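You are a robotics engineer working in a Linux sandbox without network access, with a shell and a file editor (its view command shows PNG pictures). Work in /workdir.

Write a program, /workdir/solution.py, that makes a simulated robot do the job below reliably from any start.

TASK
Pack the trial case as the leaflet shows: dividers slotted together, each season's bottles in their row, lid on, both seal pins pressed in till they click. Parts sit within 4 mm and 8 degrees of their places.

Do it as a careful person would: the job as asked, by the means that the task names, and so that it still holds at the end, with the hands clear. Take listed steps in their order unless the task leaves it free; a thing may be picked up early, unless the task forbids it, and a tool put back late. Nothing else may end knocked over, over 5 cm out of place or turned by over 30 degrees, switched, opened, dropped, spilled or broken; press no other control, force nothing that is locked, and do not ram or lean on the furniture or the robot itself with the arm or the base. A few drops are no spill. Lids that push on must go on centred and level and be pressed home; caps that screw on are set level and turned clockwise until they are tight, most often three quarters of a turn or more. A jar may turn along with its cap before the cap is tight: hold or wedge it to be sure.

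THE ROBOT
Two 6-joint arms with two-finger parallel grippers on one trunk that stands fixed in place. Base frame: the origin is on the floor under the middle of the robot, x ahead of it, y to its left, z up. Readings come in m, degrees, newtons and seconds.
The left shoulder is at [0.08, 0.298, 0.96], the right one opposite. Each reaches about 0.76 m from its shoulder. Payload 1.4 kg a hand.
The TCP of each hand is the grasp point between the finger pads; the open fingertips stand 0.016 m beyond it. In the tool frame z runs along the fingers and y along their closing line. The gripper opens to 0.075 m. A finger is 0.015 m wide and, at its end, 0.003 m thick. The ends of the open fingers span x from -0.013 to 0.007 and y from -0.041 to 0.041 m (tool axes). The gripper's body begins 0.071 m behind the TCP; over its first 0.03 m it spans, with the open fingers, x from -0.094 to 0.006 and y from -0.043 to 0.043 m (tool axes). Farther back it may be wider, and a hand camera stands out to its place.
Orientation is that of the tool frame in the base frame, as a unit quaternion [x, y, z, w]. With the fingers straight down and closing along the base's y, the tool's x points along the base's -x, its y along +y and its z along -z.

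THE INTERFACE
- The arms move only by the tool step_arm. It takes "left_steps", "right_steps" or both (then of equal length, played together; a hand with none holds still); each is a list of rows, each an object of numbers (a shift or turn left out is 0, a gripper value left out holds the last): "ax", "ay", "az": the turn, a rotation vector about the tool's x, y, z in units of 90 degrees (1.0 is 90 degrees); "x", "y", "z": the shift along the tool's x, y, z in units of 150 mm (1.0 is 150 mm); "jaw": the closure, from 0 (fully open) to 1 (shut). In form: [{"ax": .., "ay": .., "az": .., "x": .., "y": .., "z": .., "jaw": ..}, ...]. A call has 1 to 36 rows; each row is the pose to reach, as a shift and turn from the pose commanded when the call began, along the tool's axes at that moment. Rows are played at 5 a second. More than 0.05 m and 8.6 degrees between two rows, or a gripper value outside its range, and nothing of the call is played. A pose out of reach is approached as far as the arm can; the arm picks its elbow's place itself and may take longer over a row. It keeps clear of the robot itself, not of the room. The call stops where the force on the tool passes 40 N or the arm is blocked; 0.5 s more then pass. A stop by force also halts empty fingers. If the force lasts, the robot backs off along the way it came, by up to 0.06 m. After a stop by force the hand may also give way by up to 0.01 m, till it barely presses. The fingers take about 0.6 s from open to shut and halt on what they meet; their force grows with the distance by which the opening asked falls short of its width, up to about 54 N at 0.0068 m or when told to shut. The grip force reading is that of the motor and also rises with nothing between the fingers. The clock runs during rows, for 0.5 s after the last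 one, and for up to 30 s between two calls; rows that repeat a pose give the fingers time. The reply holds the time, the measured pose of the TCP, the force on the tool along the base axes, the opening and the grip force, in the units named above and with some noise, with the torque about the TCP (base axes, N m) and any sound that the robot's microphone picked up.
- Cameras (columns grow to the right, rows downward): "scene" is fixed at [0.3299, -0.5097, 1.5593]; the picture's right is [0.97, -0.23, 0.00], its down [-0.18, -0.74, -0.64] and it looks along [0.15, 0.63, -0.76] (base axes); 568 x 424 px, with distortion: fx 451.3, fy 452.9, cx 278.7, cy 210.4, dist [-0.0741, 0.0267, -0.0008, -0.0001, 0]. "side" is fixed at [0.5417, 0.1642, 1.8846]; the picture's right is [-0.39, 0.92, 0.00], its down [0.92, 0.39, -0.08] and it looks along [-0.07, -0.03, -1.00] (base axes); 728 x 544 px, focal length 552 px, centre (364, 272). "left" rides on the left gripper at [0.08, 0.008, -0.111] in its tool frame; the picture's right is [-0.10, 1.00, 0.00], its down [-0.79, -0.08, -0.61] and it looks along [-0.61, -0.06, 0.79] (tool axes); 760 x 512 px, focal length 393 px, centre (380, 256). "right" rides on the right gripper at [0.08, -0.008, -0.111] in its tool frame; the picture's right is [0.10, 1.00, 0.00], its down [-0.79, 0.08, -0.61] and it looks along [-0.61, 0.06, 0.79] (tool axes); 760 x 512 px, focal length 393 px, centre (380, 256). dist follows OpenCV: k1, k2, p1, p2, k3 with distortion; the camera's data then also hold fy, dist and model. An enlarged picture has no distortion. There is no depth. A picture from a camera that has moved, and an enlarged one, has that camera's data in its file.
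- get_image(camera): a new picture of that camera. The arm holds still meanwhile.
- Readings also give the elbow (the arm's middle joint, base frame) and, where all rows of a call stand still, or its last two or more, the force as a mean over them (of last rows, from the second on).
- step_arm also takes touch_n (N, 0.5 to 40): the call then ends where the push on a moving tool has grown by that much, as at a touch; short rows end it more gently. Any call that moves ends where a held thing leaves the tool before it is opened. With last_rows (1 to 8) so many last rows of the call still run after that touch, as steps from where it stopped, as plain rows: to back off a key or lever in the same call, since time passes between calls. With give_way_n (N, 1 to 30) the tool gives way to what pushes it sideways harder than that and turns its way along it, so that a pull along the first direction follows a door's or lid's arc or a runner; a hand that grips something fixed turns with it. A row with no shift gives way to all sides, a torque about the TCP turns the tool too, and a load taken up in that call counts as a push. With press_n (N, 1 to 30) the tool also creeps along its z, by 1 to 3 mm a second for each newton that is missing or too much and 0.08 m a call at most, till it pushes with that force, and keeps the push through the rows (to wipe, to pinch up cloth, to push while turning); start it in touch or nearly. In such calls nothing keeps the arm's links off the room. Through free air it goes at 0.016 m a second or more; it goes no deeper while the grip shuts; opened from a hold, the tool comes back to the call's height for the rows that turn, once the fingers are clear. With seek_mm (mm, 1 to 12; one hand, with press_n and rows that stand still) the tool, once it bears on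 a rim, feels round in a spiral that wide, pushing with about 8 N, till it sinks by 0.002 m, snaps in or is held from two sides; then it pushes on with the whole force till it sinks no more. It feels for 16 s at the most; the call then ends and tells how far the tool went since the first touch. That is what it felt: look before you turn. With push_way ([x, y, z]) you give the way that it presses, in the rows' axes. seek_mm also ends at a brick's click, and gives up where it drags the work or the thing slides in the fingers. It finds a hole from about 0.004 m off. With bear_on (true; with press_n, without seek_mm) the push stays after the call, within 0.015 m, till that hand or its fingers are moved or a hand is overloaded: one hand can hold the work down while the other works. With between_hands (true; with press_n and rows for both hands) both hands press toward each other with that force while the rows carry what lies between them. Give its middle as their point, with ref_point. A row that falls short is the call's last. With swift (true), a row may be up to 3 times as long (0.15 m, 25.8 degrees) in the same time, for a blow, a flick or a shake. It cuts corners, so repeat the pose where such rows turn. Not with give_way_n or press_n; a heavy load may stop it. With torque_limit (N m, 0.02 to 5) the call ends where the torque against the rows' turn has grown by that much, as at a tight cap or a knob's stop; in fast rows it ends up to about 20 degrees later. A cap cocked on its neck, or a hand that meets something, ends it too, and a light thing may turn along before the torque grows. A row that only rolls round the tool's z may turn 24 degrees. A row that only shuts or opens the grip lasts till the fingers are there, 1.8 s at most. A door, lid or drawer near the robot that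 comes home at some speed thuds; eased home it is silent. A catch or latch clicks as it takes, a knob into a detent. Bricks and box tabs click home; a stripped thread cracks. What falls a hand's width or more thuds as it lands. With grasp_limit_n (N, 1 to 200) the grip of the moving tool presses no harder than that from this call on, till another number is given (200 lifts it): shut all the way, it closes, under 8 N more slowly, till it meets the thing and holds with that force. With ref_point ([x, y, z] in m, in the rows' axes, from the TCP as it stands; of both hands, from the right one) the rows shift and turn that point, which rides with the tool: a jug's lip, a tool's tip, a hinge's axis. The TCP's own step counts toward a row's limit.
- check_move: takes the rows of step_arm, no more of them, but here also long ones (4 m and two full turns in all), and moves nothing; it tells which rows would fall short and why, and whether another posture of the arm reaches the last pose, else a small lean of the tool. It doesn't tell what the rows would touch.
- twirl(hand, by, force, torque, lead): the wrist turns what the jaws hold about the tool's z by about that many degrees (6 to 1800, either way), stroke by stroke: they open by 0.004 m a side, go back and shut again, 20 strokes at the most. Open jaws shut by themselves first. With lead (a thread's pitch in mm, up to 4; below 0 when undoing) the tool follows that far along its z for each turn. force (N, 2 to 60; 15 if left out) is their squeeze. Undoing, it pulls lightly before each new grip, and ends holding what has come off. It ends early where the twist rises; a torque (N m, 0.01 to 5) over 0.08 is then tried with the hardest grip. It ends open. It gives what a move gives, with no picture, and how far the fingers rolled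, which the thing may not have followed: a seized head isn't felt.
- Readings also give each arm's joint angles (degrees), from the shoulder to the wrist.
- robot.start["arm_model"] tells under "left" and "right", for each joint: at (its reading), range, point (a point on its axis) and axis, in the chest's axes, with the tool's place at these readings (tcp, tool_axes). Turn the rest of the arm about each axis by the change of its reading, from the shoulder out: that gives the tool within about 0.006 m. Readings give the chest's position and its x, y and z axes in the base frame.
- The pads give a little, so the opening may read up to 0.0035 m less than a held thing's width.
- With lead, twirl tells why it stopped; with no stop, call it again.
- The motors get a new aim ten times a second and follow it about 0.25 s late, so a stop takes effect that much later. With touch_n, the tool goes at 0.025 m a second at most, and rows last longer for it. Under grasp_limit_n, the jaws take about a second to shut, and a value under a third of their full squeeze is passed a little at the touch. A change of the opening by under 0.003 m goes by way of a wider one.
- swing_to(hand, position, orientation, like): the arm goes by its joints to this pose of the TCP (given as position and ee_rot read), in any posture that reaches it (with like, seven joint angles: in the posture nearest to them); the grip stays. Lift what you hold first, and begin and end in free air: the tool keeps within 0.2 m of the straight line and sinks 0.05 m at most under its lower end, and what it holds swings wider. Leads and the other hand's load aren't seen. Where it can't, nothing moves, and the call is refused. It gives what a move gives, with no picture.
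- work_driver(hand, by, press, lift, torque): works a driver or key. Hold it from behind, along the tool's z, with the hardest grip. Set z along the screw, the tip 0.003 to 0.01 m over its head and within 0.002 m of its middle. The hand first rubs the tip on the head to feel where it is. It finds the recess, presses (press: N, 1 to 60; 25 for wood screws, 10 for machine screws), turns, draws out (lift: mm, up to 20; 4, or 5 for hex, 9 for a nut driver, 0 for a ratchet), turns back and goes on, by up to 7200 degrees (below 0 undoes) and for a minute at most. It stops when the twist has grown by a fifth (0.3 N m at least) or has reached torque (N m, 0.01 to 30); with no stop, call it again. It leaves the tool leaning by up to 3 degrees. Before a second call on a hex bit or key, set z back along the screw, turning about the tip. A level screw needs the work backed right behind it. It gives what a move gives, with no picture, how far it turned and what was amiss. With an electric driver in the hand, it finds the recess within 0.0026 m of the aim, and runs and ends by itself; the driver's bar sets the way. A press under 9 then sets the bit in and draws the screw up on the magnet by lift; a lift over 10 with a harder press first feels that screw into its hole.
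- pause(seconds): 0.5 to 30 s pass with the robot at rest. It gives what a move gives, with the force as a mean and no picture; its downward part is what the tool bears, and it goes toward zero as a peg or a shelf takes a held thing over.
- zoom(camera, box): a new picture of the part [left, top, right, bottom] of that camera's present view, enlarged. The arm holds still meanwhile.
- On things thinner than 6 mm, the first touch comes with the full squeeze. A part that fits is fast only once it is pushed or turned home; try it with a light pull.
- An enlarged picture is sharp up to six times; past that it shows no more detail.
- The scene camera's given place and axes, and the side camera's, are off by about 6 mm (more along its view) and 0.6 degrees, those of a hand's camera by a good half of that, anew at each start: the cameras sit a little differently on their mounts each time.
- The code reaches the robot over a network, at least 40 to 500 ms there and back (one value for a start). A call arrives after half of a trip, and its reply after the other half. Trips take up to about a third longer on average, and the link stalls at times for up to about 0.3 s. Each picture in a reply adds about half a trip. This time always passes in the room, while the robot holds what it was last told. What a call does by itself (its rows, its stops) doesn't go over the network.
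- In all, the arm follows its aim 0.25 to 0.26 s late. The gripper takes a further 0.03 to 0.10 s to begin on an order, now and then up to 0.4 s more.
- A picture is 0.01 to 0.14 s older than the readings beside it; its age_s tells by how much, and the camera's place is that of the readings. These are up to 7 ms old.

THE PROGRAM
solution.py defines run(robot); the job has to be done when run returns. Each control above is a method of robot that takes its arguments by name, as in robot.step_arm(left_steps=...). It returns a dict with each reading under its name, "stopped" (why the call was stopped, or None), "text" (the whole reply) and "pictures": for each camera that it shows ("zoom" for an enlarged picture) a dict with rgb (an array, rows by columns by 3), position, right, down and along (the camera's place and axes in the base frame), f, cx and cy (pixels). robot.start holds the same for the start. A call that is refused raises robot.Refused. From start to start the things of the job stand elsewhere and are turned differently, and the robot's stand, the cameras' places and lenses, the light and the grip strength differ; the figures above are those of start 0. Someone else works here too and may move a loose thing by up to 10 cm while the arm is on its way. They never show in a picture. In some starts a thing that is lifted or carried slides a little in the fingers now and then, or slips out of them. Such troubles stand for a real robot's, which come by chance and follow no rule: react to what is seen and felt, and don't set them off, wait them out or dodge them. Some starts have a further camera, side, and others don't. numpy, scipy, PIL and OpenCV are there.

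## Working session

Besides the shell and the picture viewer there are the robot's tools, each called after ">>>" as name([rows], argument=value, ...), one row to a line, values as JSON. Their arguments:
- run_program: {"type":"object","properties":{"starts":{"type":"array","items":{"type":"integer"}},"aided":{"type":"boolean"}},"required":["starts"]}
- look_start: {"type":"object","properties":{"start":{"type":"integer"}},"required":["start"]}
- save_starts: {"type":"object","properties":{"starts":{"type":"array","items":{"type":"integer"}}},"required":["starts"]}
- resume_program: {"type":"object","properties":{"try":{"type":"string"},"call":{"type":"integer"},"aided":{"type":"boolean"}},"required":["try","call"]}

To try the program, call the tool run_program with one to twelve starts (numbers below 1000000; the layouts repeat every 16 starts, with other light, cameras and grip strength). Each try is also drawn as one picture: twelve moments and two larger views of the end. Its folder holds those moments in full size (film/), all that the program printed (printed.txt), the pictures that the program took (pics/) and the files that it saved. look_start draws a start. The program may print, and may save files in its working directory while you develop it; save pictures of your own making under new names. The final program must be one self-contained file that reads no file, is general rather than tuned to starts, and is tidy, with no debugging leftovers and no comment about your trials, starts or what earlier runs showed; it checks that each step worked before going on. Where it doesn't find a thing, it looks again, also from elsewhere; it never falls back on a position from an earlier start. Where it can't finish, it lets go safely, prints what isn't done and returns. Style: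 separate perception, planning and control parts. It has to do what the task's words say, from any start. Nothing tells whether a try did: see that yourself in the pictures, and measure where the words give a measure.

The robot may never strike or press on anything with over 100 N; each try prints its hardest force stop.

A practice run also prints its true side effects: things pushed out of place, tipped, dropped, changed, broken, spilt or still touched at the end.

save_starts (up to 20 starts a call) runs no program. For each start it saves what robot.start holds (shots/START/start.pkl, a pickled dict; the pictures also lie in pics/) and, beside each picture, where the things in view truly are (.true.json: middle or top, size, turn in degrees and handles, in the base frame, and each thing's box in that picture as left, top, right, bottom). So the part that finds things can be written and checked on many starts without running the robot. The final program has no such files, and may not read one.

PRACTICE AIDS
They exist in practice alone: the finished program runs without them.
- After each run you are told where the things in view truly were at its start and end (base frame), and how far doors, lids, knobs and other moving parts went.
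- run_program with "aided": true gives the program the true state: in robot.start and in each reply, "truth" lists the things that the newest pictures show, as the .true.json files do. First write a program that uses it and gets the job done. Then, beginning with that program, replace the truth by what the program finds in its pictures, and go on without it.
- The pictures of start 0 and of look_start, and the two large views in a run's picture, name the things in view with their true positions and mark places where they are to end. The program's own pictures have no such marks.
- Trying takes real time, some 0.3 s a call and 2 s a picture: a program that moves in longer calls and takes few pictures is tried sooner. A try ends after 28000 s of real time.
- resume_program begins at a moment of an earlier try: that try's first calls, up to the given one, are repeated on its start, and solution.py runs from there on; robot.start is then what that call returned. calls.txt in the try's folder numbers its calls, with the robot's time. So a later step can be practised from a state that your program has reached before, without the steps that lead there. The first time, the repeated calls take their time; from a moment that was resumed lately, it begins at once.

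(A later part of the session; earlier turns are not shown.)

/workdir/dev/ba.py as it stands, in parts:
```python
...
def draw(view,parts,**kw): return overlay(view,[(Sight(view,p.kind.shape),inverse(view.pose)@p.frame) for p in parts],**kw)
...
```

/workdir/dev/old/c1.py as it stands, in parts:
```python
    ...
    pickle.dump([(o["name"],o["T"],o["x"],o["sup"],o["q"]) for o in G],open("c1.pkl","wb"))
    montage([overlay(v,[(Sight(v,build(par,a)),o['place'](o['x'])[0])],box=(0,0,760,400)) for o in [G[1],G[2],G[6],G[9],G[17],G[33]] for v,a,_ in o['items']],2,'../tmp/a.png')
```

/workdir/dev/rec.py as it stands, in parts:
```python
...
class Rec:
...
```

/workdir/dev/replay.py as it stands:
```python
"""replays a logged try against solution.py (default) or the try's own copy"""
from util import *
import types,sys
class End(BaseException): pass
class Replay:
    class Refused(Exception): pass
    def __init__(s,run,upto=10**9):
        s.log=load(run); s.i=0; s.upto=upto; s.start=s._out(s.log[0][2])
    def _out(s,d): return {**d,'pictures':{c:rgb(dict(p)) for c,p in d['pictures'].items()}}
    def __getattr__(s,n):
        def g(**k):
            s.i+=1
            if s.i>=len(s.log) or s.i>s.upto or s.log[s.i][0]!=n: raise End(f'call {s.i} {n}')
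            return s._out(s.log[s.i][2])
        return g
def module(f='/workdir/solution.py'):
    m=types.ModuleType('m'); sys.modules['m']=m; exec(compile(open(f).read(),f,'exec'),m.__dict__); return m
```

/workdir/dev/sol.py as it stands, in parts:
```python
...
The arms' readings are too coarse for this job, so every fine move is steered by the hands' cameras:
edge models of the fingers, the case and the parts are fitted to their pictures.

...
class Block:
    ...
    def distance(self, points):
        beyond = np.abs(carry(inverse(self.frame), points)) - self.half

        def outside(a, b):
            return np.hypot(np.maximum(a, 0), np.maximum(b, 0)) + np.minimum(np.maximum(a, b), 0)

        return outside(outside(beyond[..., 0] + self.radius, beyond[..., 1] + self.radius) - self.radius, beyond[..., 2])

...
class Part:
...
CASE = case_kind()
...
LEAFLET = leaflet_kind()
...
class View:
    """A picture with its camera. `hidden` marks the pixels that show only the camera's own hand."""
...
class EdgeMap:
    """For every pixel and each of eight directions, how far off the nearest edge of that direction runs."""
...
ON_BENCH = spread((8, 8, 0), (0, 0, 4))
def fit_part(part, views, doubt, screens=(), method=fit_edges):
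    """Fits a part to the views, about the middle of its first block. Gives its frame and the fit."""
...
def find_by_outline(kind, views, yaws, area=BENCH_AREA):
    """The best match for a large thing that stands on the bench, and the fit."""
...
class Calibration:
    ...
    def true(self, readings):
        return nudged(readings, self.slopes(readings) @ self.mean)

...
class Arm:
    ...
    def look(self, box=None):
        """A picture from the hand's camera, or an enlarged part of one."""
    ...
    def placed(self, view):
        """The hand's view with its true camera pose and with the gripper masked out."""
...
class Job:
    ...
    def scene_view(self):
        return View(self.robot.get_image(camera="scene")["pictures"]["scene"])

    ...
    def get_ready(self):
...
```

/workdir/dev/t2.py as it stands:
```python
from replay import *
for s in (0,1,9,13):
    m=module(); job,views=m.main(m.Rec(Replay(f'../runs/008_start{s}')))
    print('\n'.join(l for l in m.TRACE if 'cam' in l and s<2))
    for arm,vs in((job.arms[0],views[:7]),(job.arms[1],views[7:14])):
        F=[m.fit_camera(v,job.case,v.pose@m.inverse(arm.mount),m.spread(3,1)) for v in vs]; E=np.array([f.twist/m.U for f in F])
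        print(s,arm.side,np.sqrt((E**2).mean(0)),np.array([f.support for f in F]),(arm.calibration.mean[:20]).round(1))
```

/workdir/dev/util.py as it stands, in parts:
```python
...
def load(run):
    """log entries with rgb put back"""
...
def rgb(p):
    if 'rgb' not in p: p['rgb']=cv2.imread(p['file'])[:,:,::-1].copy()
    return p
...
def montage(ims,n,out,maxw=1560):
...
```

```bash
cd /workdir; wc -l src/*; cd dev; cat >> replay.py <<'E'
def survey(m,run):
    """job state and all views of a survey-only try, without its motions"""
    r=Replay(run); rec=m.Rec(r); job=m.Job(rec); job.travel=lambda *a,**k:None
    def skip():
        while r.log[r.i+1][0]=='step_arm': r.i+=1; job.arms[0].readings.update(r.log[r.i][2])
    get=r.get_image
    def g(**k): skip(); return get(**k)
    r.get_image=g
    views=job.get_ready()
    while True:
        skip(); c=r.log[r.i+1][1]['camera']
        if c=='scene': break
        views.append(job.arms[c=='right'].look())
    return job,views,job.scene_view()
E
sed -i "s/job,views=m.main(m.Rec(Replay(f'..\/runs\/008_start{s}')))/job,views,_=survey(m,f'..\/runs\/008_start{s}')/" t2.py; python3 t2.py
```

```text
  142 src/a_geometry.py
   98 src/b_shapes.py
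  198 src/c_models.py
  177 src/d_edges.py
   63 src/e_finding.py
  147 src/f_kinematics.py
  121 src/g_planning.py
   88 src/h_control.py
   86 src/j_job.py
 1120 total
[8 0s] cam [ 1.01  5.89  0.96  0.6  -2.26 -2.76] sup 0.92 n 552
[8 0s] cam [ 0.83 -0.1   1.42  0.06 -0.2  -0.41] sup 0.79 n 754
[8 0s] cam [ 0.08 -0.99 -1.14 -0.07  0.05 -0.3 ] sup 0.92 n 574
[8 0s] cam [-0.94 -0.07 -0.15  0.36  0.02  0.01] sup 0.84 n 749
[8 0s] cam [-0.03  2.63 -0.53  0.22  0.04  0.02] sup 0.77 n 732
[8 0s] cam [-1.76 -0.97 -0.78  0.09  0.   -0.16] sup 0.89 n 655
[8 0s] cam [-0.37 -0.83 -1.01 -0.11 -0.01  0.07] sup 0.81 n 747
[15 0s] cam [ 6.48  5.74 -1.82 -0.31 -1.88  1.08] sup 0.83 n 761
[15 0s] cam [ 1.27 -1.14 -0.69 -0.29  0.14 -0.07] sup 0.85 n 757
[15 0s] cam [-0.24 -0.81  0.3   0.25  0.04 -0.03] sup 0.85 n 687
[15 0s] cam [ 0.04 -0.38 -0.07  0.04  0.05  0.1 ] sup 0.85 n 740
[15 0s] cam [ 0.01 -0.35 -0.08  0.08  0.02 -0.06] sup 0.83 n 732
[15 0s] cam [ 0.42 -0.32 -0.23  0.18 -0.1   0.04] sup 0.83 n 747
[15 0s] cam [-0.2  -0.39 -0.43  0.03 -0.04  0.06] sup 0.80 n 825
0 left [0.18 0.62 0.39 0.08 0.08 0.13] [0.91 0.8  0.92 0.84 0.78 0.88 0.81] [ 0.   0.   0.3  0.5 -0.2  0.3 -0.2 -0.1 -0.  -0.5 -0.3  0.8  0.4 -0.  -0.1 -0.5  0.4 -0.   0.2  0.2]
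0 right [0.38 0.51 0.63 0.11 0.1  0.09] [0.83 0.85 0.86 0.85 0.83 0.84 0.81] [ 0.   0.4 -0.3  0.  -0.2 -0.2 -0.4 -0.2  0.1 -0.2  0.1 -0.6  0.7 -0.  -0.5 -0.5  0.4  0.1  0.   0.1]
[8 0s] cam [ 8.64  6.   -2.41  0.68  2.51  3.5 ] sup 0.92 n 603
[8 0s] cam [ 0.08 -6.96 -2.66 -0.13 -0.05  0.03] sup 0.83 n 744
[8 0s] cam [-0.14  1.31 -0.44  0.4   0.02 -0.26] sup 0.93 n 647
[8 0s] cam [ 0.27  1.16 -0.48  0.5   0.22  0.14] sup 0.86 n 684
[8 0s] cam [-0.61  1.42  0.17  0.33  0.17  0.07] sup 0.88 n 741
[8 0s] cam [-0.2  -0.41 -0.08 -0.08  0.03 -0.03] sup 0.89 n 504
[8 0s] cam [-0.18  0.08 -0.54 -0.08 -0.12  0.13] sup 0.91 n 546
[15 0s] cam [-9.52 14.4  -0.96  0.25 -2.24  1.04] sup 0.86 n 735
[15 0s] cam [ 0.04 -1.08  0.02 -0.02  0.06 -0.12] sup 0.85 n 639
[15 0s] cam [ 0.28 -0.88  0.8   0.32  0.04  0.14] sup 0.90 n 761
[15 0s] cam [-0.06 -1.2  -0.27  0.22 -0.19  0.05] sup 0.84 n 765
[15 0s] cam [-0.13 -1.09  0.1   0.07  0.18 -0.03] sup 0.88 n 744
[15 0s] cam [ 1.2  -0.37 -0.26  0.08  0.02 -0.02] sup 0.86 n 740
[15 0s] cam [ 0.27 -0.57 -0.3  -0.04 -0.12  0.1 ] sup 0.86 n 743
1 left [0.24 0.2  0.17 0.08 0.14 0.04] [0.91 0.83 0.93 0.86 0.89 0.89 0.91] [ 0.   0.   0.2 -0.  -1.   0.2  1.3  0.   0.8  0.6 -0.2 -0.5 -0.2  0.2 -0.4 -0.4  0.6 -0.2 -0.7  0.1]
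1 right [0.4  0.47 0.66 0.09 0.11 0.1 ] [0.86 0.84 0.89 0.85 0.88 0.88 0.85] [-0.6  0.3 -0.1  0.1 -0.3  0.1  0.8 -0.5  0.3 -0.6  0.5 -0.2  0.9  0.1 -0.7 -0.5  0.7 -0.1  0.   0.1]

9 left [0.35 0.83 0.58 0.24 0.09 0.11] [0.88 0.85 0.85 0.86 0.86 0.88 0.85] [ 0.   0.  -0.3  0.5 -0.2  0.3 -0.7  0.1  0.5  0.2  0.4  1.2 -0.   0.1 -2.3 -0.2 -0.6 -0.1  0.   0.1]
9 right [0.31 0.39 0.65 0.08 0.11 0.11] [0.78 0.79 0.73 0.81 0.81 0.82 0.84] [-0.9  0.1 -0.1 -0.1 -0.3 -0.4 -1.1 -0.3  0.  -0.5 -0.3 -0.2  0.8  0.1 -0.1  0.3  0.4  0.4  0.1 -0.1]

13 left [0.23 0.31 0.64 0.06 0.09 0.07] [0.79 0.83 0.79 0.85 0.91 0.84 0.87] [ 0.   0.  -0.1  0.1 -0.3 -0.1  0.4 -0.2 -0.  -0.4  0.5 -0.5  0.6 -0.1 -0.6  0.6  0.6 -0.2 -0.1 -0.2]
13 right [0.38 0.6  0.19 0.04 0.07 0.12] [0.88 0.83 0.79 0.85 0.86 0.9  0.84] [-0.4 -0.2  0.   0.2 -0.1 -0.3  0.1 -0.3 -0.2 -0.9  0.4  0.6  0.5 -0.2 -0.3  0.3  1.5  0.1  0.1 -0. ]
```

>>> run_program(starts=[18,19,20,5,22,23,24,26,27,28,30,31])

```text
start 18: the program ran to its end; ended at 112 s after 52 calls; force stops 0; side effects: none; picture: runs/009_start18/film.png
truly, at the start (base frame, m): long divider middle [0.443, 0.44, 0.774], turned -90.0 degrees; long divider middle [0.479, 0.44, 0.774], turned -90.0 degrees; short divider middle [0.335, 0.44, 0.774], turned -90.0 degrees; short divider middle [0.371, 0.44, 0.774], turned -90.0 degrees; short divider middle [0.407, 0.44, 0.774], turned -90.0 degrees; spring feed bottle middle [0.572, -0.158, 0.789], turned 140.0 degrees; spring feed bottle middle [0.48, -0.07, 0.789], turned -33.0 degrees; spring feed bottle middle [0.503, -0.242, 0.789], turned -35.0 degrees; summer feed bottle middle [0.348, -0.21, 0.789], turned 43.0 degrees; summer feed bottle middle [0.403, -0.062, 0.789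], turned -158.0 degrees; summer feed bottle middle [0.498, -0.384, 0.789], turned -126.0 degrees; autumn feed bottle middle [0.603, 0.017, 0.789], turned -63.0 degrees; autumn feed bottle middle [0.588, -0.08, 0.789], turned -100.0 degrees; autumn feed bottle middle [0.32, 0.031, 0.789], turned 177.0 degrees; winter feed bottle middle [0.439, -0.143, 0.789], turned 10.0 degrees; winter feed bottle middle [0.617, -0.236, 0.789], turned 149.0 degrees
truly, at the end (base frame, m): long divider middle [0.443, 0.44, 0.774], turned -90.0 degrees; long divider middle [0.479, 0.44, 0.774], turned -90.0 degrees; short divider middle [0.335, 0.44, 0.774], turned -90.0 degrees; short divider middle [0.371, 0.44, 0.774], turned -90.0 degrees; short divider middle [0.407, 0.44, 0.774], turned -90.0 degrees; spring feed bottle middle [0.572, -0.158, 0.789], turned 140.0 degrees; spring feed bottle middle [0.48, -0.07, 0.789], turned -33.0 degrees; spring feed bottle middle [0.503, -0.242, 0.789], turned -35.0 degrees; summer feed bottle middle [0.348, -0.21, 0.789], turned 43.0 degrees; summer feed bottle middle [0.403, -0.062, 0.789], turned -158.0 degrees; summer feed bottle middle [0.498, -0.384, 0.789], turned -126.0 degrees; autumn feed bottle middle [0.603, 0.017, 0.789], turned -63.0 degrees; autumn feed bottle middle [0.588, -0.08, 0.789], turned -100.0 degrees; autumn feed bottle middle [0.32, 0.031, 0.789], turned 177.0 degrees; winter feed bottle middle [0.439, -0.143, 0.789], turned 10.0 degrees; winter feed bottle middle [0.617, -0.236, 0.789], turned 149.0 degrees

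start 19: the program ran to its end; ended at 97 s after 52 calls; force stops 0; side effects: none; picture: runs/009_start19/film.png
truly, at the start (base frame, m): long divider middle [0.443, 0.44, 0.774], turned -90.0 degrees; long divider middle [0.479, 0.44, 0.774], turned -90.0 degrees; short divider middle [0.335, 0.44, 0.774], turned -90.0 degrees; short divider middle [0.371, 0.44, 0.774], turned -90.0 degrees; short divider middle [0.407, 0.44, 0.774], turned -90.0 degrees; spring feed bottle middle [0.6, -0.2, 0.789], turned 170.0 degrees; spring feed bottle middle [0.393, -0.183, 0.789], turned -64.0 degrees; spring feed bottle middle [0.49, -0.178, 0.789], turned 179.0 degrees; summer feed bottle middle [0.28, -0.255, 0.789], turned -155.0 degrees; summer feed bottle middle [0.356, -0.271, 0.789], turned 86.0 degrees; summer feed bottle middle [0.378, -0.053, 0.789], turned -120.0 degrees; autumn feed bottle middle [0.291, 0.109, 0.789], turned 160.0 degrees; autumn feed bottle middle [0.468, -0.065, 0.789], turned -53.0 degrees; autumn feed bottle middle [0.618, 0.157, 0.789], turned -170.0 degrees; winter feed bottle middle [0.301, 0.026, 0.789], turned 89.0 degrees; winter feed bottle middle [0.603, -0.003, 0.789], turned -150.0 degrees
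truly, at the end (base frame, m): long divider middle [0.443, 0.44, 0.774], turned -90.0 degrees; long divider middle [0.479, 0.44, 0.774], turned -90.0 degrees; short divider middle [0.335, 0.44, 0.774], turned -90.0 degrees; short divider middle [0.371, 0.44, 0.774], turned -90.0 degrees; short divider middle [0.407, 0.44, 0.774], turned -90.0 degrees; spring feed bottle middle [0.6, -0.2, 0.789], turned 170.0 degrees; spring feed bottle middle [0.393, -0.183, 0.789], turned -64.0 degrees; spring feed bottle middle [0.49, -0.178, 0.789], turned 179.0 degrees; summer feed bottle middle [0.28, -0.255, 0.789], turned -155.0 degrees; summer feed bottle middle [0.356, -0.271, 0.789], turned 86.0 degrees; summer feed bottle middle [0.378, -0.053, 0.789], turned -120.0 degrees; autumn feed bottle middle [0.291, 0.109, 0.789], turned 160.0 degrees; autumn feed bottle middle [0.468, -0.065, 0.789], turned -53.0 degrees; autumn feed bottle middle [0.618, 0.157, 0.789], turned -170.0 degrees; winter feed bottle middle [0.301, 0.026, 0.789], turned 89.0 degrees; winter feed bottle middle [0.603, -0.003, 0.789], turned -150.0 degrees

start 20: the program ran to its end; ended at 102 s after 51 calls; force stops 0; side effects: none; picture: runs/009_start20/film.png
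truly, at the start (base frame, m): long divider middle [0.393, 0.44, 0.774], turned -90.0 degrees; long divider middle [0.429, 0.44, 0.774], turned -90.0 degrees; short divider middle [0.285, 0.44, 0.774], turned -90.0 degrees; short divider middle [0.321, 0.44, 0.774], turned -90.0 degrees; short divider middle [0.357, 0.44, 0.774], turned -90.0 degrees; spring feed bottle middle [0.501, -0.064, 0.789], turned -108.0 degrees; spring feed bottle middle [0.282, -0.165, 0.789], turned 119.0 degrees; spring feed bottle middle [0.453, -0.186, 0.789], turned -89.0 degrees; summer feed bottle middle [0.574, -0.051, 0.789], turned -27.0 degrees; summer feed bottle middle [0.269, -0.356, 0.789], turned -157.0 degrees; summer feed bottle middle [0.386, -0.136, 0.789], turned -166.0 degrees; autumn feed bottle middle [0.373, -0.216, 0.789], turned -167.0 degrees; autumn feed bottle middle [0.455, -0.28, 0.789], turned 156.0 degrees; autumn feed bottle middle [0.288, -0.06, 0.789], turned 118.0 degrees; winter feed bottle middle [0.549, 0.062, 0.789], turned 34.0 degrees; winter feed bottle middle [0.628, -0.199, 0.789], turned 102.0 degrees
truly, at the end (base frame, m): long divider middle [0.393, 0.44, 0.774], turned -90.0 degrees; long divider middle [0.429, 0.44, 0.774], turned -90.0 degrees; short divider middle [0.285, 0.44, 0.774], turned -90.0 degrees; short divider middle [0.321, 0.44, 0.774], turned -90.0 degrees; short divider middle [0.357, 0.44, 0.774], turned -90.0 degrees; spring feed bottle middle [0.501, -0.064, 0.789], turned -108.0 degrees; spring feed bottle middle [0.282, -0.165, 0.789], turned 119.0 degrees; spring feed bottle middle [0.453, -0.186, 0.789], turned -89.0 degrees; summer feed bottle middle [0.574, -0.051, 0.789], turned -27.0 degrees; summer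 feed bottle middle [0.269, -0.356, 0.789], turned -157.0 degrees; summer feed bottle middle [0.386, -0.136, 0.789], turned -166.0 degrees; autumn feed bottle middle [0.373, -0.216, 0.789], turned -167.0 degrees; autumn feed bottle middle [0.455, -0.28, 0.789], turned 156.0 degrees; autumn feed bottle middle [0.288, -0.06, 0.789], turned 118.0 degrees; winter feed bottle middle [0.549, 0.062, 0.789], turned 34.0 degrees; winter feed bottle middle [0.628, -0.199, 0.789], turned 102.0 degrees

start 5: the program ran to its end; ended at 113 s after 52 calls; force stops 0; side effects: none; picture: runs/009_start5/film.png
truly, at the start (base frame, m): long divider middle [0.493, 0.44, 0.774], turned -90.0 degrees; long divider middle [0.529, 0.44, 0.774], turned -90.0 degrees; short divider middle [0.385, 0.44, 0.774], turned -90.0 degrees; short divider middle [0.421, 0.44, 0.774], turned -90.0 degrees; short divider middle [0.457, 0.44, 0.774], turned -90.0 degrees; spring feed bottle middle [0.639, -0.04, 0.789], turned 86.0 degrees; spring feed bottle middle [0.395, -0.045, 0.789], turned 79.0 degrees; spring feed bottle middle [0.396, 0.029, 0.789], turned -174.0 degrees; summer feed bottle middle [0.521, -0.023, 0.789], turned 87.0 degrees; summer feed bottle middle [0.384, 0.307, 0.789], turned -132.0 degrees; summer feed bottle middle [0.55, -0.099, 0.789], turned -25.0 degrees; autumn feed bottle middle [0.403, -0.285, 0.789], turned -25.0 degrees; autumn feed bottle middle [0.445, -0.124, 0.789], turned -53.0 degrees; autumn feed bottle middle [0.558, -0.192, 0.789], turned -122.0 degrees; winter feed bottle middle [0.701, 0.111, 0.789], turned 56.0 degrees; winter feed bottle middle [0.454, -0.363, 0.789], turned 6.0 degrees
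truly, at the end (base frame, m): long divider middle [0.493, 0.44, 0.774], turned -90.0 degrees; long divider middle [0.529, 0.44, 0.774], turned -90.0 degrees; short divider middle [0.385, 0.44, 0.774], turned -90.0 degrees; short divider middle [0.421, 0.44, 0.774], turned -90.0 degrees; short divider middle [0.457, 0.44, 0.774], turned -90.0 degrees; spring feed bottle middle [0.639, -0.04, 0.789], turned 86.0 degrees; spring feed bottle middle [0.395, -0.045, 0.789], turned 79.0 degrees; spring feed bottle middle [0.396, 0.029, 0.789], turned -174.0 degrees; summer feed bottle middle [0.521, -0.023, 0.789], turned 87.0 degrees; summer feed bottle middle [0.384, 0.307, 0.789], turned -132.0 degrees; summer feed bottle middle [0.55, -0.099, 0.789], turned -25.0 degrees; autumn feed bottle middle [0.403, -0.285, 0.789], turned -25.0 degrees; autumn feed bottle middle [0.445, -0.124, 0.789], turned -53.0 degrees; autumn feed bottle middle [0.558, -0.192, 0.789], turned -122.0 degrees; winter feed bottle middle [0.701, 0.111, 0.789], turned 56.0 degrees; winter feed bottle middle [0.454, -0.363, 0.789], turned 6.0 degrees

start 22: the program ran to its end; ended at 104 s after 52 calls; force stops 0; side effects: none; picture: runs/009_start22/film.png
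truly, at the start (base frame, m): long divider middle [0.493, 0.39, 0.774], turned -90.0 degrees; long divider middle [0.529, 0.39, 0.774], turned -90.0 degrees; short divider middle [0.385, 0.39, 0.774], turned -90.0 degrees; short divider middle [0.421, 0.39, 0.774], turned -90.0 degrees; short divider middle [0.457, 0.39, 0.774], turned -90.0 degrees; spring feed bottle middle [0.678, -0.373, 0.789], turned -10.0 degrees; spring feed bottle middle [0.437, -0.169, 0.789], turned -113.0 degrees; spring feed bottle middle [0.409, 0.27, 0.789], turned 164.0 degrees; summer feed bottle middle [0.488, -0.255, 0.789], turned 6.0 degrees; summer feed bottle middle [0.667, -0.161, 0.789], turned -23.0 degrees; summer feed bottle middle [0.416, -0.247, 0.789], turned 43.0 degrees; autumn feed bottle middle [0.594, -0.081, 0.789], turned -78.0 degrees; autumn feed bottle middle [0.426, -0.316, 0.789], turned -95.0 degrees; autumn feed bottle middle [0.366, -0.025, 0.789], turned -83.0 degrees; winter feed bottle middle [0.55, -0.177, 0.789], turned 51.0 degrees; winter feed bottle middle [0.358, -0.133, 0.789], turned -70.0 degrees
truly, at the end (base frame, m): long divider middle [0.493, 0.39, 0.774], turned -90.0 degrees; long divider middle [0.529, 0.39, 0.774], turned -90.0 degrees; short divider middle [0.385, 0.39, 0.774], turned -90.0 degrees; short divider middle [0.421, 0.39, 0.774], turned -90.0 degrees; short divider middle [0.457, 0.39, 0.774], turned -90.0 degrees; spring feed bottle middle [0.678, -0.373, 0.789], turned -10.0 degrees; spring feed bottle middle [0.437, -0.169, 0.789], turned -113.0 degrees; spring feed bottle middle [0.409, 0.27, 0.789], turned 164.0 degrees; summer feed bottle middle [0.488, -0.255, 0.789], turned 6.0 degrees; summer feed bottle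 middle [0.667, -0.161, 0.789], turned -23.0 degrees; summer feed bottle middle [0.416, -0.247, 0.789], turned 43.0 degrees; autumn feed bottle middle [0.594, -0.081, 0.789], turned -78.0 degrees; autumn feed bottle middle [0.426, -0.316, 0.789], turned -95.0 degrees; autumn feed bottle middle [0.366, -0.025, 0.789], turned -83.0 degrees; winter feed bottle middle [0.55, -0.177, 0.789], turned 51.0 degrees; winter feed bottle middle [0.358, -0.133, 0.789], turned -70.0 degrees

start 23: the program ran to its end; ended at 29 s after 17 calls; force stops 0; side effects: none; picture: runs/009_start23/film.png
truly, at the start (base frame, m): long divider middle [0.393, 0.54, 0.774], turned -90.0 degrees; long divider middle [0.429, 0.54, 0.774], turned -90.0 degrees; short divider middle [0.285, 0.54, 0.774], turned -90.0 degrees; short divider middle [0.321, 0.54, 0.774], turned -90.0 degrees; short divider middle [0.357, 0.54, 0.774], turned -90.0 degrees; spring feed bottle middle [0.267, 0.14, 0.789], turned -21.0 degrees; spring feed bottle middle [0.572, 0.058, 0.789], turned 44.0 degrees; spring feed bottle middle [0.56, -0.027, 0.789], turned -130.0 degrees; summer feed bottle middle [0.326, -0.156, 0.789], turned 72.0 degrees; summer feed bottle middle [0.3, 0.028, 0.789], turned -1.0 degrees; summer feed bottle middle [0.389, 0.033, 0.789], turned 93.0 degrees; autumn feed bottle middle [0.267, -0.066, 0.789], turned 127.0 degrees; autumn feed bottle middle [0.4, -0.16, 0.789], turned 101.0 degrees; autumn feed bottle middle [0.557, -0.151, 0.789], turned 161.0 degrees; winter feed bottle middle [0.568, 0.204, 0.789], turned 76.0 degrees; winter feed bottle middle [0.488, 0.064, 0.789], turned -106.0 degrees
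truly, at the end (base frame, m): long divider middle [0.393, 0.54, 0.774], turned -90.0 degrees; long divider middle [0.429, 0.54, 0.774], turned -90.0 degrees; short divider middle [0.285, 0.54, 0.774], turned -90.0 degrees; short divider middle [0.321, 0.54, 0.774], turned -90.0 degrees; short divider middle [0.357, 0.54, 0.774], turned -90.0 degrees; spring feed bottle middle [0.267, 0.14, 0.789], turned -21.0 degrees; spring feed bottle middle [0.572, 0.058, 0.789], turned 44.0 degrees; spring feed bottle middle [0.56, -0.027, 0.789], turned -130.0 degrees; summer feed bottle middle [0.326, -0.156, 0.789], turned 72.0 degrees; summer feed bottle middle [0.3, 0.028, 0.789], turned -1.0 degrees; summer feed bottle middle [0.389, 0.033, 0.789], turned 93.0 degrees; autumn feed bottle middle [0.267, -0.066, 0.789], turned 127.0 degrees; autumn feed bottle middle [0.4, -0.16, 0.789], turned 101.0 degrees; autumn feed bottle middle [0.557, -0.151, 0.789], turned 161.0 degrees; winter feed bottle middle [0.568, 0.204, 0.789], turned 76.0 degrees; winter feed bottle middle [0.488, 0.064, 0.789], turned -106.0 degrees
t):
  File "solution.py", line 1174, in run
    try: main(robot)
         ~~~~^^^^^^^
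  File "solution.py", line 1180, in main
    job=Job(robot); views=job.get_ready(); views+=job.look_around(); job.scene_view()
                          ~~~~~~~~~~~~~^^
  File "solution.py", line 1117, in get_ready
    views += [(arm, view) for view in self.calibrate(arm)]
                                      ~~~~~~~~~~~~~~^^^^^
  File "solution.py", line 1100, in calibrate
    raise Mishap(f"the {arm.side} hand's camera doesn't find the case")
<run_path>.Mishap: the left hand's camera doesn't find the case

start 24: the program ran to its end; ended at 106 s after 52 calls; force stops 0; side effects: none; picture: runs/009_start24/film.png
truly, at the start (base frame, m): long divider middle [0.443, 0.49, 0.774], turned -90.0 degrees; long divider middle [0.479, 0.49, 0.774], turned -90.0 degrees; short divider middle [0.335, 0.49, 0.774], turned -90.0 degrees; short divider middle [0.371, 0.49, 0.774], turned -90.0 degrees; short divider middle [0.407, 0.49, 0.774], turned -90.0 degrees; spring feed bottle middle [0.381, 0.004, 0.789], turned 144.0 degrees; spring feed bottle middle [0.503, -0.003, 0.789], turned -106.0 degrees; spring feed bottle middle [0.637, 0.127, 0.789], turned 164.0 degrees; summer feed bottle middle [0.644, 0.021, 0.789], turned -84.0 degrees; summer feed bottle middle [0.288, 0.164, 0.789], turned 54.0 degrees; summer feed bottle middle [0.33, -0.257, 0.789], turned -73.0 degrees; autumn feed bottle middle [0.473, -0.238, 0.789], turned 78.0 degrees; autumn feed bottle middle [0.392, -0.178, 0.789], turned -82.0 degrees; autumn feed bottle middle [0.661, -0.148, 0.789], turned -12.0 degrees; winter feed bottle middle [0.338, 0.095, 0.789], turned -17.0 degrees; winter feed bottle middle [0.548, -0.11, 0.789], turned 103.0 degrees
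truly, at the end (base frame, m): long divider middle [0.443, 0.49, 0.774], turned -90.0 degrees; long divider middle [0.479, 0.49, 0.774], turned -90.0 degrees; short divider middle [0.335, 0.49, 0.774], turned -90.0 degrees; short divider middle [0.371, 0.49, 0.774], turned -90.0 degrees; short divider middle [0.407, 0.49, 0.774], turned -90.0 degrees; spring feed bottle middle [0.381, 0.004, 0.789], turned 144.0 degrees; spring feed bottle middle [0.503, -0.003, 0.789], turned -106.0 degrees; spring feed bottle middle [0.637, 0.127, 0.789], turned 164.0 degrees; summer feed bottle middle [0.644, 0.021, 0.789], turned -84.0 degrees; summer feed bottle middle [0.288, 0.164, 0.789], turned 54.0 degrees; summer feed bottle middle [0.33, -0.257, 0.789], turned -73.0 degrees; autumn feed bottle middle [0.473, -0.238, 0.789], turned 78.0 degrees; autumn feed bottle middle [0.392, -0.178, 0.789], turned -82.0 degrees; autumn feed bottle middle [0.661, -0.148, 0.789], turned -12.0 degrees; winter feed bottle middle [0.338, 0.095, 0.789], turned -17.0 degrees; winter feed bottle middle [0.548, -0.11, 0.789], turned 103.0 degrees

start 26: the program ran to its end; ended at 102 s after 52 calls; force stops 0; side effects: none; picture: runs/009_start26/film.png
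truly, at the start (base frame, m): long divider middle [0.443, 0.49, 0.774], turned -90.0 degrees; long divider middle [0.479, 0.49, 0.774], turned -90.0 degrees; short divider middle [0.335, 0.49, 0.774], turned -90.0 degrees; short divider middle [0.371, 0.49, 0.774], turned -90.0 degrees; short divider middle [0.407, 0.49, 0.774], turned -90.0 degrees; spring feed bottle middle [0.444, -0.002, 0.789], turned -73.0 degrees; spring feed bottle middle [0.417, -0.219, 0.789], turned -124.0 degrees; spring feed bottle middle [0.561, 0.005, 0.789], turned 79.0 degrees; summer feed bottle middle [0.449, -0.143, 0.789], turned -43.0 degrees; summer feed bottle middle [0.29, 0.23, 0.789], turned -69.0 degrees; summer feed bottle middle [0.607, -0.071, 0.789], turned -104.0 degrees; autumn feed bottle middle [0.342, -0.228, 0.789], turned 106.0 degrees; autumn feed bottle middle [0.584, -0.253, 0.789], turned 1.0 degrees; autumn feed bottle middle [0.602, 0.181, 0.789], turned 74.0 degrees; winter feed bottle middle [0.353, -0.076, 0.789], turned -109.0 degrees; winter feed bottle middle [0.321, 0.046, 0.789], turned -135.0 degrees
truly, at the end (base frame, m): long divider middle [0.443, 0.49, 0.774], turned -90.0 degrees; long divider middle [0.479, 0.49, 0.774], turned -90.0 degrees; short divider middle [0.335, 0.49, 0.774], turned -90.0 degrees; short divider middle [0.371, 0.49, 0.774], turned -90.0 degrees; short divider middle [0.407, 0.49, 0.774], turned -90.0 degrees; spring feed bottle middle [0.444, -0.002, 0.789], turned -73.0 degrees; spring feed bottle middle [0.417, -0.219, 0.789], turned -124.0 degrees; spring feed bottle middle [0.561, 0.005, 0.789], turned 79.0 degrees; summer feed bottle middle [0.449, -0.143, 0.789], turned -43.0 degrees; summer feed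 bottle middle [0.29, 0.23, 0.789], turned -69.0 degrees; summer feed bottle middle [0.607, -0.071, 0.789], turned -104.0 degrees; autumn feed bottle middle [0.342, -0.228, 0.789], turned 106.0 degrees; autumn feed bottle middle [0.584, -0.253, 0.789], turned 1.0 degrees; autumn feed bottle middle [0.602, 0.181, 0.789], turned 74.0 degrees; winter feed bottle middle [0.353, -0.076, 0.789], turned -109.0 degrees; winter feed bottle middle [0.321, 0.046, 0.789], turned -135.0 degrees

start 27: the program ran to its end; ended at 101 s after 52 calls; force stops 0; side effects: none; picture: runs/009_start27/film.png
truly, at the start (base frame, m): long divider middle [0.493, 0.44, 0.774], turned -90.0 degrees; long divider middle [0.529, 0.44, 0.774], turned -90.0 degrees; short divider middle [0.385, 0.44, 0.774], turned -90.0 degrees; short divider middle [0.421, 0.44, 0.774], turned -90.0 degrees; short divider middle [0.457, 0.44, 0.774], turned -90.0 degrees; spring feed bottle middle [0.605, -0.363, 0.789], turned 12.0 degrees; spring feed bottle middle [0.492, -0.377, 0.789], turned 64.0 degrees; spring feed bottle middle [0.503, -0.043, 0.789], turned 36.0 degrees; summer feed bottle middle [0.721, -0.194, 0.789], turned -174.0 degrees; summer feed bottle middle [0.575, -0.186, 0.789], turned -76.0 degrees; summer feed bottle middle [0.43, -0.093, 0.789], turned 156.0 degrees; autumn feed bottle middle [0.402, -0.004, 0.789], turned -34.0 degrees; autumn feed bottle middle [0.443, -0.268, 0.789], turned 69.0 degrees; autumn feed bottle middle [0.697, 0.067, 0.789], turned 170.0 degrees; winter feed bottle middle [0.379, -0.178, 0.789], turned 119.0 degrees; winter feed bottle middle [0.503, -0.155, 0.789], turned -103.0 degrees
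truly, at the end (base frame, m): long divider middle [0.493, 0.44, 0.774], turned -90.0 degrees; long divider middle [0.529, 0.44, 0.774], turned -90.0 degrees; short divider middle [0.385, 0.44, 0.774], turned -90.0 degrees; short divider middle [0.421, 0.44, 0.774], turned -90.0 degrees; short divider middle [0.457, 0.44, 0.774], turned -90.0 degrees; spring feed bottle middle [0.605, -0.363, 0.789], turned 12.0 degrees; spring feed bottle middle [0.492, -0.377, 0.789], turned 64.0 degrees; spring feed bottle middle [0.503, -0.043, 0.789], turned 36.0 degrees; summer feed bottle middle [0.721, -0.194, 0.789], turned -174.0 degrees; summer feed bottle middle [0.575, -0.186, 0.789], turned -76.0 degrees; summer feed bottle middle [0.43, -0.093, 0.789], turned 156.0 degrees; autumn feed bottle middle [0.402, -0.004, 0.789], turned -34.0 degrees; autumn feed bottle middle [0.443, -0.268, 0.789], turned 69.0 degrees; autumn feed bottle middle [0.697, 0.067, 0.789], turned 170.0 degrees; winter feed bottle middle [0.379, -0.178, 0.789], turned 119.0 degrees; winter feed bottle middle [0.503, -0.155, 0.789], turned -103.0 degrees

start 28: the program ran to its end; ended at 120 s after 52 calls; force stops 0; side effects: none; picture: runs/009_start28/film.png
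truly, at the start (base frame, m): long divider middle [0.443, 0.44, 0.774], turned -90.0 degrees; long divider middle [0.479, 0.44, 0.774], turned -90.0 degrees; short divider middle [0.335, 0.44, 0.774], turned -90.0 degrees; short divider middle [0.371, 0.44, 0.774], turned -90.0 degrees; short divider middle [0.407, 0.44, 0.774], turned -90.0 degrees; spring feed bottle middle [0.619, 0.131, 0.789], turned -31.0 degrees; spring feed bottle middle [0.582, -0.038, 0.789], turned 146.0 degrees; spring feed bottle middle [0.353, -0.026, 0.789], turned 47.0 degrees; summer feed bottle middle [0.462, -0.033, 0.789], turned -16.0 degrees; summer feed bottle middle [0.325, -0.118, 0.789], turned -100.0 degrees; summer feed bottle middle [0.366, -0.21, 0.789], turned -78.0 degrees; autumn feed bottle middle [0.277, -0.293, 0.789], turned -27.0 degrees; autumn feed bottle middle [0.515, -0.283, 0.789], turned 123.0 degrees; autumn feed bottle middle [0.283, 0.039, 0.789], turned 79.0 degrees; winter feed bottle middle [0.397, -0.116, 0.789], turned -16.0 degrees; winter feed bottle middle [0.428, -0.341, 0.789], turned -97.0 degrees
truly, at the end (base frame, m): long divider middle [0.443, 0.44, 0.774], turned -90.0 degrees; long divider middle [0.479, 0.44, 0.774], turned -90.0 degrees; short divider middle [0.335, 0.44, 0.774], turned -90.0 degrees; short divider middle [0.371, 0.44, 0.774], turned -90.0 degrees; short divider middle [0.407, 0.44, 0.774], turned -90.0 degrees; spring feed bottle middle [0.619, 0.131, 0.789], turned -31.0 degrees; spring feed bottle middle [0.582, -0.038, 0.789], turned 146.0 degrees; spring feed bottle middle [0.353, -0.026, 0.789], turned 47.0 degrees; summer feed bottle middle [0.462, -0.033, 0.789], turned -16.0 degrees; summer feed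 bottle middle [0.325, -0.118, 0.789], turned -100.0 degrees; summer feed bottle middle [0.366, -0.21, 0.789], turned -78.0 degrees; autumn feed bottle middle [0.277, -0.293, 0.789], turned -27.0 degrees; autumn feed bottle middle [0.515, -0.283, 0.789], turned 123.0 degrees; autumn feed bottle middle [0.283, 0.039, 0.789], turned 79.0 degrees; winter feed bottle middle [0.397, -0.116, 0.789], turned -16.0 degrees; winter feed bottle middle [0.428, -0.341, 0.789], turned -97.0 degrees

start 30: the program ran to its end; ended at 97 s after 52 calls; force stops 0; side effects: none; picture: runs/009_start30/film.png
truly, at the start (base frame, m): long divider middle [0.493, 0.49, 0.774], turned -90.0 degrees; long divider middle [0.529, 0.49, 0.774], turned -90.0 degrees; short divider middle [0.385, 0.49, 0.774], turned -90.0 degrees; short divider middle [0.421, 0.49, 0.774], turned -90.0 degrees; short divider middle [0.457, 0.49, 0.774], turned -90.0 degrees; spring feed bottle middle [0.477, -0.357, 0.789], turned 108.0 degrees; spring feed bottle middle [0.489, -0.002, 0.789], turned -140.0 degrees; spring feed bottle middle [0.378, 0.381, 0.789], turned 65.0 degrees; summer feed bottle middle [0.499, -0.165, 0.789], turned 168.0 degrees; summer feed bottle middle [0.402, -0.23, 0.789], turned -157.0 degrees; summer feed bottle middle [0.662, -0.154, 0.789], turned 78.0 degrees; autumn feed bottle middle [0.485, -0.077, 0.789], turned 43.0 degrees; autumn feed bottle middle [0.576, -0.276, 0.789], turned -108.0 degrees; autumn feed bottle middle [0.374, 0.049, 0.789], turned 131.0 degrees; winter feed bottle middle [0.637, 0.006, 0.789], turned -53.0 degrees; winter feed bottle middle [0.371, -0.061, 0.789], turned -99.0 degrees
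truly, at the end (base frame, m): long divider middle [0.493, 0.49, 0.774], turned -90.0 degrees; long divider middle [0.529, 0.49, 0.774], turned -90.0 degrees; short divider middle [0.385, 0.49, 0.774], turned -90.0 degrees; short divider middle [0.421, 0.49, 0.774], turned -90.0 degrees; short divider middle [0.457, 0.49, 0.774], turned -90.0 degrees; spring feed bottle middle [0.477, -0.357, 0.789], turned 108.0 degrees; spring feed bottle middle [0.489, -0.002, 0.789], turned -140.0 degrees; spring feed bottle middle [0.378, 0.381, 0.789], turned 65.0 degrees; summer feed bottle middle [0.499, -0.165, 0.789], turned 168.0 degrees; summer feed bottle middle [0.402, -0.23, 0.789], turned -157.0 degrees; summer feed bottle middle [0.662, -0.154, 0.789], turned 78.0 degrees; autumn feed bottle middle [0.485, -0.077, 0.789], turned 43.0 degrees; autumn feed bottle middle [0.576, -0.276, 0.789], turned -108.0 degrees; autumn feed bottle middle [0.374, 0.049, 0.789], turned 131.0 degrees; winter feed bottle middle [0.637, 0.006, 0.789], turned -53.0 degrees; winter feed bottle middle [0.371, -0.061, 0.789], turned -99.0 degrees

start 31: the program ran to its end; ended at 107 s after 52 calls; force stops 0; side effects: none; picture: runs/009_start31/film.png
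truly, at the start (base frame, m): long divider middle [0.493, 0.44, 0.774], turned -90.0 degrees; long divider middle [0.529, 0.44, 0.774], turned -90.0 degrees; short divider middle [0.385, 0.44, 0.774], turned -90.0 degrees; short divider middle [0.421, 0.44, 0.774], turned -90.0 degrees; short divider middle [0.457, 0.44, 0.774], turned -90.0 degrees; spring feed bottle middle [0.427, -0.262, 0.789], turned 126.0 degrees; spring feed bottle middle [0.528, -0.186, 0.789], turned -76.0 degrees; spring feed bottle middle [0.718, -0.13, 0.789], turned -68.0 degrees; summer feed bottle middle [0.638, -0.214, 0.789], turned -82.0 degrees; summer feed bottle middle [0.708, 0.013, 0.789], turned 49.0 degrees; summer feed bottle middle [0.357, -0.381, 0.789], turned -30.0 degrees; autumn feed bottle middle [0.373, 0.015, 0.789], turned -128.0 degrees; autumn feed bottle middle [0.453, -0.379, 0.789], turned 139.0 degrees; autumn feed bottle middle [0.698, 0.165, 0.789], turned -91.0 degrees; winter feed bottle middle [0.643, -0.34, 0.789], turned -142.0 degrees; winter feed bottle middle [0.367, -0.084, 0.789], turned 158.0 degrees
truly, at the end (base frame, m): long divider middle [0.493, 0.44, 0.774], turned -90.0 degrees; long divider middle [0.529, 0.44, 0.774], turned -90.0 degrees; short divider middle [0.385, 0.44, 0.774], turned -90.0 degrees; short divider middle [0.421, 0.44, 0.774], turned -90.0 degrees; short divider middle [0.457, 0.44, 0.774], turned -90.0 degrees; spring feed bottle middle [0.427, -0.262, 0.789], turned 126.0 degrees; spring feed bottle middle [0.528, -0.186, 0.789], turned -76.0 degrees; spring feed bottle middle [0.718, -0.13, 0.789], turned -68.0 degrees; summer feed bottle middle [0.638, -0.214, 0.789], turned -82.0 degrees; summer feed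 bottle middle [0.708, 0.013, 0.789], turned 49.0 degrees; summer feed bottle middle [0.357, -0.381, 0.789], turned -30.0 degrees; autumn feed bottle middle [0.373, 0.015, 0.789], turned -128.0 degrees; autumn feed bottle middle [0.453, -0.379, 0.789], turned 139.0 degrees; autumn feed bottle middle [0.698, 0.165, 0.789], turned -91.0 degrees; winter feed bottle middle [0.643, -0.34, 0.789], turned -142.0 degrees; winter feed bottle middle [0.367, -0.084, 0.789], turned 158.0 degrees
```

```bash
cd /workdir; grep -h -E "STOP|Error|Mishap" runs/009_*/trace.txt; for d in runs/009_*; do echo $d $(grep -E "cam|mount" $d/trace.txt | sed 's/.*sup \([0-9.]*\).*/\1/'); done
```

```text
    raise Mishap(f"the {arm.side} hand's camera doesn't find the case")
<run_path>.Mishap: the left hand's camera doesn't find the case
runs/009_start18 0.95 0.97 0.85 0.93 0.88 0.89 0.86 0.96 0.93 0.80 0.77 0.83 0.88 0.81 0.81 0.81
runs/009_start19 0.91 0.88 0.86 0.75 0.83 0.75 0.87 0.92 0.95 0.87 0.79 0.86 0.92 0.83 0.84 0.83
runs/009_start20 0.93 0.91 0.77 0.82 0.89 0.78 0.88 0.76 0.93 0.78 0.82 0.83 0.83 0.89 0.88 0.84
runs/009_start22 0.94 0.88 0.87 0.88 0.87 0.90 0.96 0.90 0.93 0.75 0.84 0.77 0.85 0.88 0.87 0.81
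runs/009_start23 0.95 0.40 0.37 0.39 0.41 0.49 0.35 0.43 0.40 0.37 0.39 0.41 0.49 0.35 0.43 0.37 0.39 0.41 0.49 0.35 0.43 0.40 0.37 0.39 0.41 0.49 0.35 0.43 0.40 0.39 0.41 0.49 0.35 0.43 0.40 0.37 0.39 0.41 0.49 0.35 0.43 0.40 0.37 0.41 0.49 0.35 0.43 0.40 0.37 0.39 0.41 0.49 0.35 0.43 0.40 0.37 0.39 0.49 0.35 0.43 0.40 0.37 0.39 0.41 0.49 0.35 0.43 0.40 0.37 0.39 0.41 0.35 0.43 0.40 0.37 0.39 0.41 0.49 0.35 0.43 0.40 0.37 0.39 0.41 0.49 0.43 0.40 0.37 0.39 0.41 0.49 0.35 0.43 0.40 0.37 0.39 0.41 0.49 0.35 raise Mishap(f"the {arm.side} hand's camera doesn't find the case") <run_path>.Mishap: the left hand's camera doesn't find the case
runs/009_start24 0.94 0.80 0.92 0.83 0.89 0.92 0.85 0.96 0.93 0.79 0.74 0.75 0.79 0.77 0.75 0.74
runs/009_start26 0.94 0.82 0.91 0.88 0.92 0.91 0.86 0.94 0.93 0.80 0.79 0.83 0.81 0.79 0.80 0.84
runs/009_start27 0.93 0.87 0.85 0.87 0.90 0.87 0.95 0.88 0.93 0.84 0.88 0.84 0.84 0.87 0.86 0.84
runs/009_start28 0.93 0.91 0.81 0.88 0.90 0.85 0.82 0.96 0.92 0.83 0.79 0.82 0.81 0.88 0.85 0.83
runs/009_start30 0.94 0.96 0.86 0.85 0.86 0.88 0.91 0.96 0.94 0.75 0.75 0.82 0.72 0.86 0.83 0.79
runs/009_start31 0.94 0.77 0.83 0.85 0.89 0.89 0.85 0.91 0.96 0.84 0.85 0.80 0.80 0.87 0.86 0.83
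runs/009_start5 0.94 0.86 0.89 0.87 0.90 0.87 0.90 0.82 0.94 0.79 0.79 0.84 0.77 0.82 0.85 0.82
```

```bash
cd /workdir; head -4 runs/009_start23/trace.txt; cd dev; python3 - <<'E'
from ba import *
log=load('../runs/009_start23'); v=View(rgb(log[3][2]['pictures']['scene'])); v0=View(rgb(log[0][2]['pictures']['scene']))
p,f=find_by_outline(CASE,[v],range(-20,21,5)); q,g=find_by_outline(CASE,[v0],range(-20,21,5)); print(f.support,g.support,fit_part(q,[v],ON_BENCH)[1].support)
e=EdgeMap(v).distance.min(0)==0
montage([draw(v,[p],k=1.3),cv2.resize((e*255).astype(np.uint8),None,fx=1.3,fy=1.3)[...,None].repeat(3,2)],2,'../tmp/a.png')
E
```

```text
[3 7s] outline case [683.11 210.47 740.  ] [  0.     0.   -17.16] [ 0.91  0.23  0.    0.    0.   -0.49] sup 0.49 n 763
[3 7s] outline leaflet [738.62  88.58 740.  ] [-0.   -0.    0.37] [-0.07 -0.04  0.    0.    0.    0.05] sup 0.57 n 180
[17 29s] mount left [ 2.01  0.54 -4.54 -0.15 -0.12 -0.25] sup 0.95 n 665
[17 29s] cam [-23.34  -8.97  -3.11  -1.31   3.81   6.04] sup 0.40 n 585
0.4921875 0.676962676962677 0.38738738738738737
```

View /workdir/tmp/a.png

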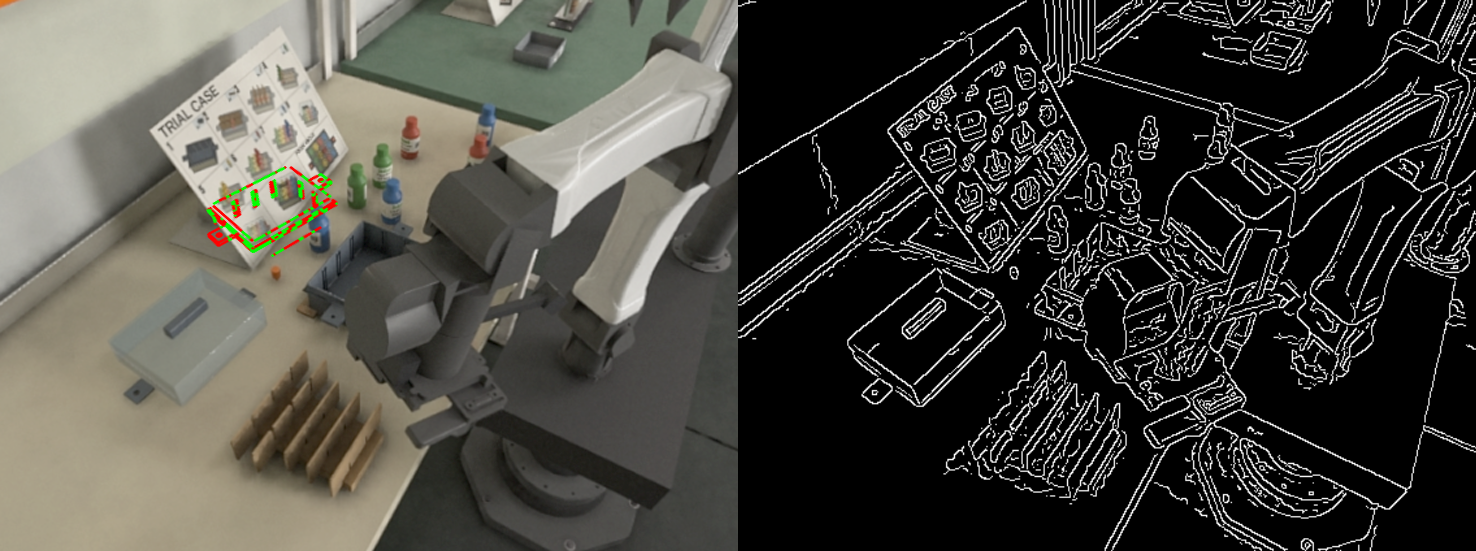

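```bash
cd /workdir/dev; cat > mkdata.py <<'E'
from replay import *
import sol
os.makedirs('data',exist_ok=True)
for run in sorted(glob.glob('../runs/00[89]_*')):
    s=int(run.split('start')[1])
    if s==23: continue
    m=module(); job,views,scene=survey(m,run); log=load(run)
    pics=[p for n,k,d in log[1:] for c,p in d['pictures'].items() if c!='scene']; sides=[c for n,k,d in log[1:] for c in d['pictures'] if c!='scene']
    pickle.dump(dict(start=log[0][2],pics=pics,sides=sides,readings=[(v.reading,v.opening) for v in views],arms=[(a.mount,a.calibration.mean,a.calibration.covariance) for a in job.arms],parts=[p.frame for p in job.parts],scene=log[-1][2]['pictures']['scene'],last=job.arms[0].readings|{'pictures':{}}),open(f'data/{s}.pkl','wb'))
E
python3 mkdata.py; cat >> ba.py <<'E'
SETS=[0,1,18,19,20,5,22,24,9,26,27,28,13,30,31]
def dataset(s):
    import types
    d=pickle.load(open(f'/workdir/dev/data/{s}.pkl','rb'))
    for p in d['start']['pictures'].values(): rgb(p)
    job=Job(types.SimpleNamespace(start=d['start'])); job.arms[0].readings.update(d['last'])
    for a,(M,m,c) in zip(job.arms,d['arms']): a.mount,a.calibration.mean,a.calibration.covariance=M,m,c; a.command=a.reading
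    job.parts+=[Part(CASE,d['parts'][0]),Part(LEAFLET,d['parts'][1])]; job.case=job.parts[0]; views=[]
    for p,h,(r,w) in zip(d['pics'],d['sides'],d['readings']):
        v=View(rgb(p)); v.reading,v.opening=r,w; views.append(job.arms[h=='right'].placed(v))
    return job,views
def truth(s):
    t=json.load(open(glob.glob(f'/workdir/shots/{s%16}/pics/*side*.true.json')[0])); return t if isinstance(t,list) else t['things']
E
python3 - <<'E'
from ba import *
print(truth(0)[6])
job,views=dataset(9); montage([v.rgb[:,:,::-1] for v in views[2:]],5,'../tmp/a.png',1700)
E
```

```text
{'name': 'spring feed bottle', 'centre': [0.347, -0.034, 0.789], 'size': [0.04, 0.04, 0.098], 'yaw': 94.0, 'tilt': 0, 'foot_top_z': [0.74, 0.838], 'box': [299, 175, 322, 201]}
```

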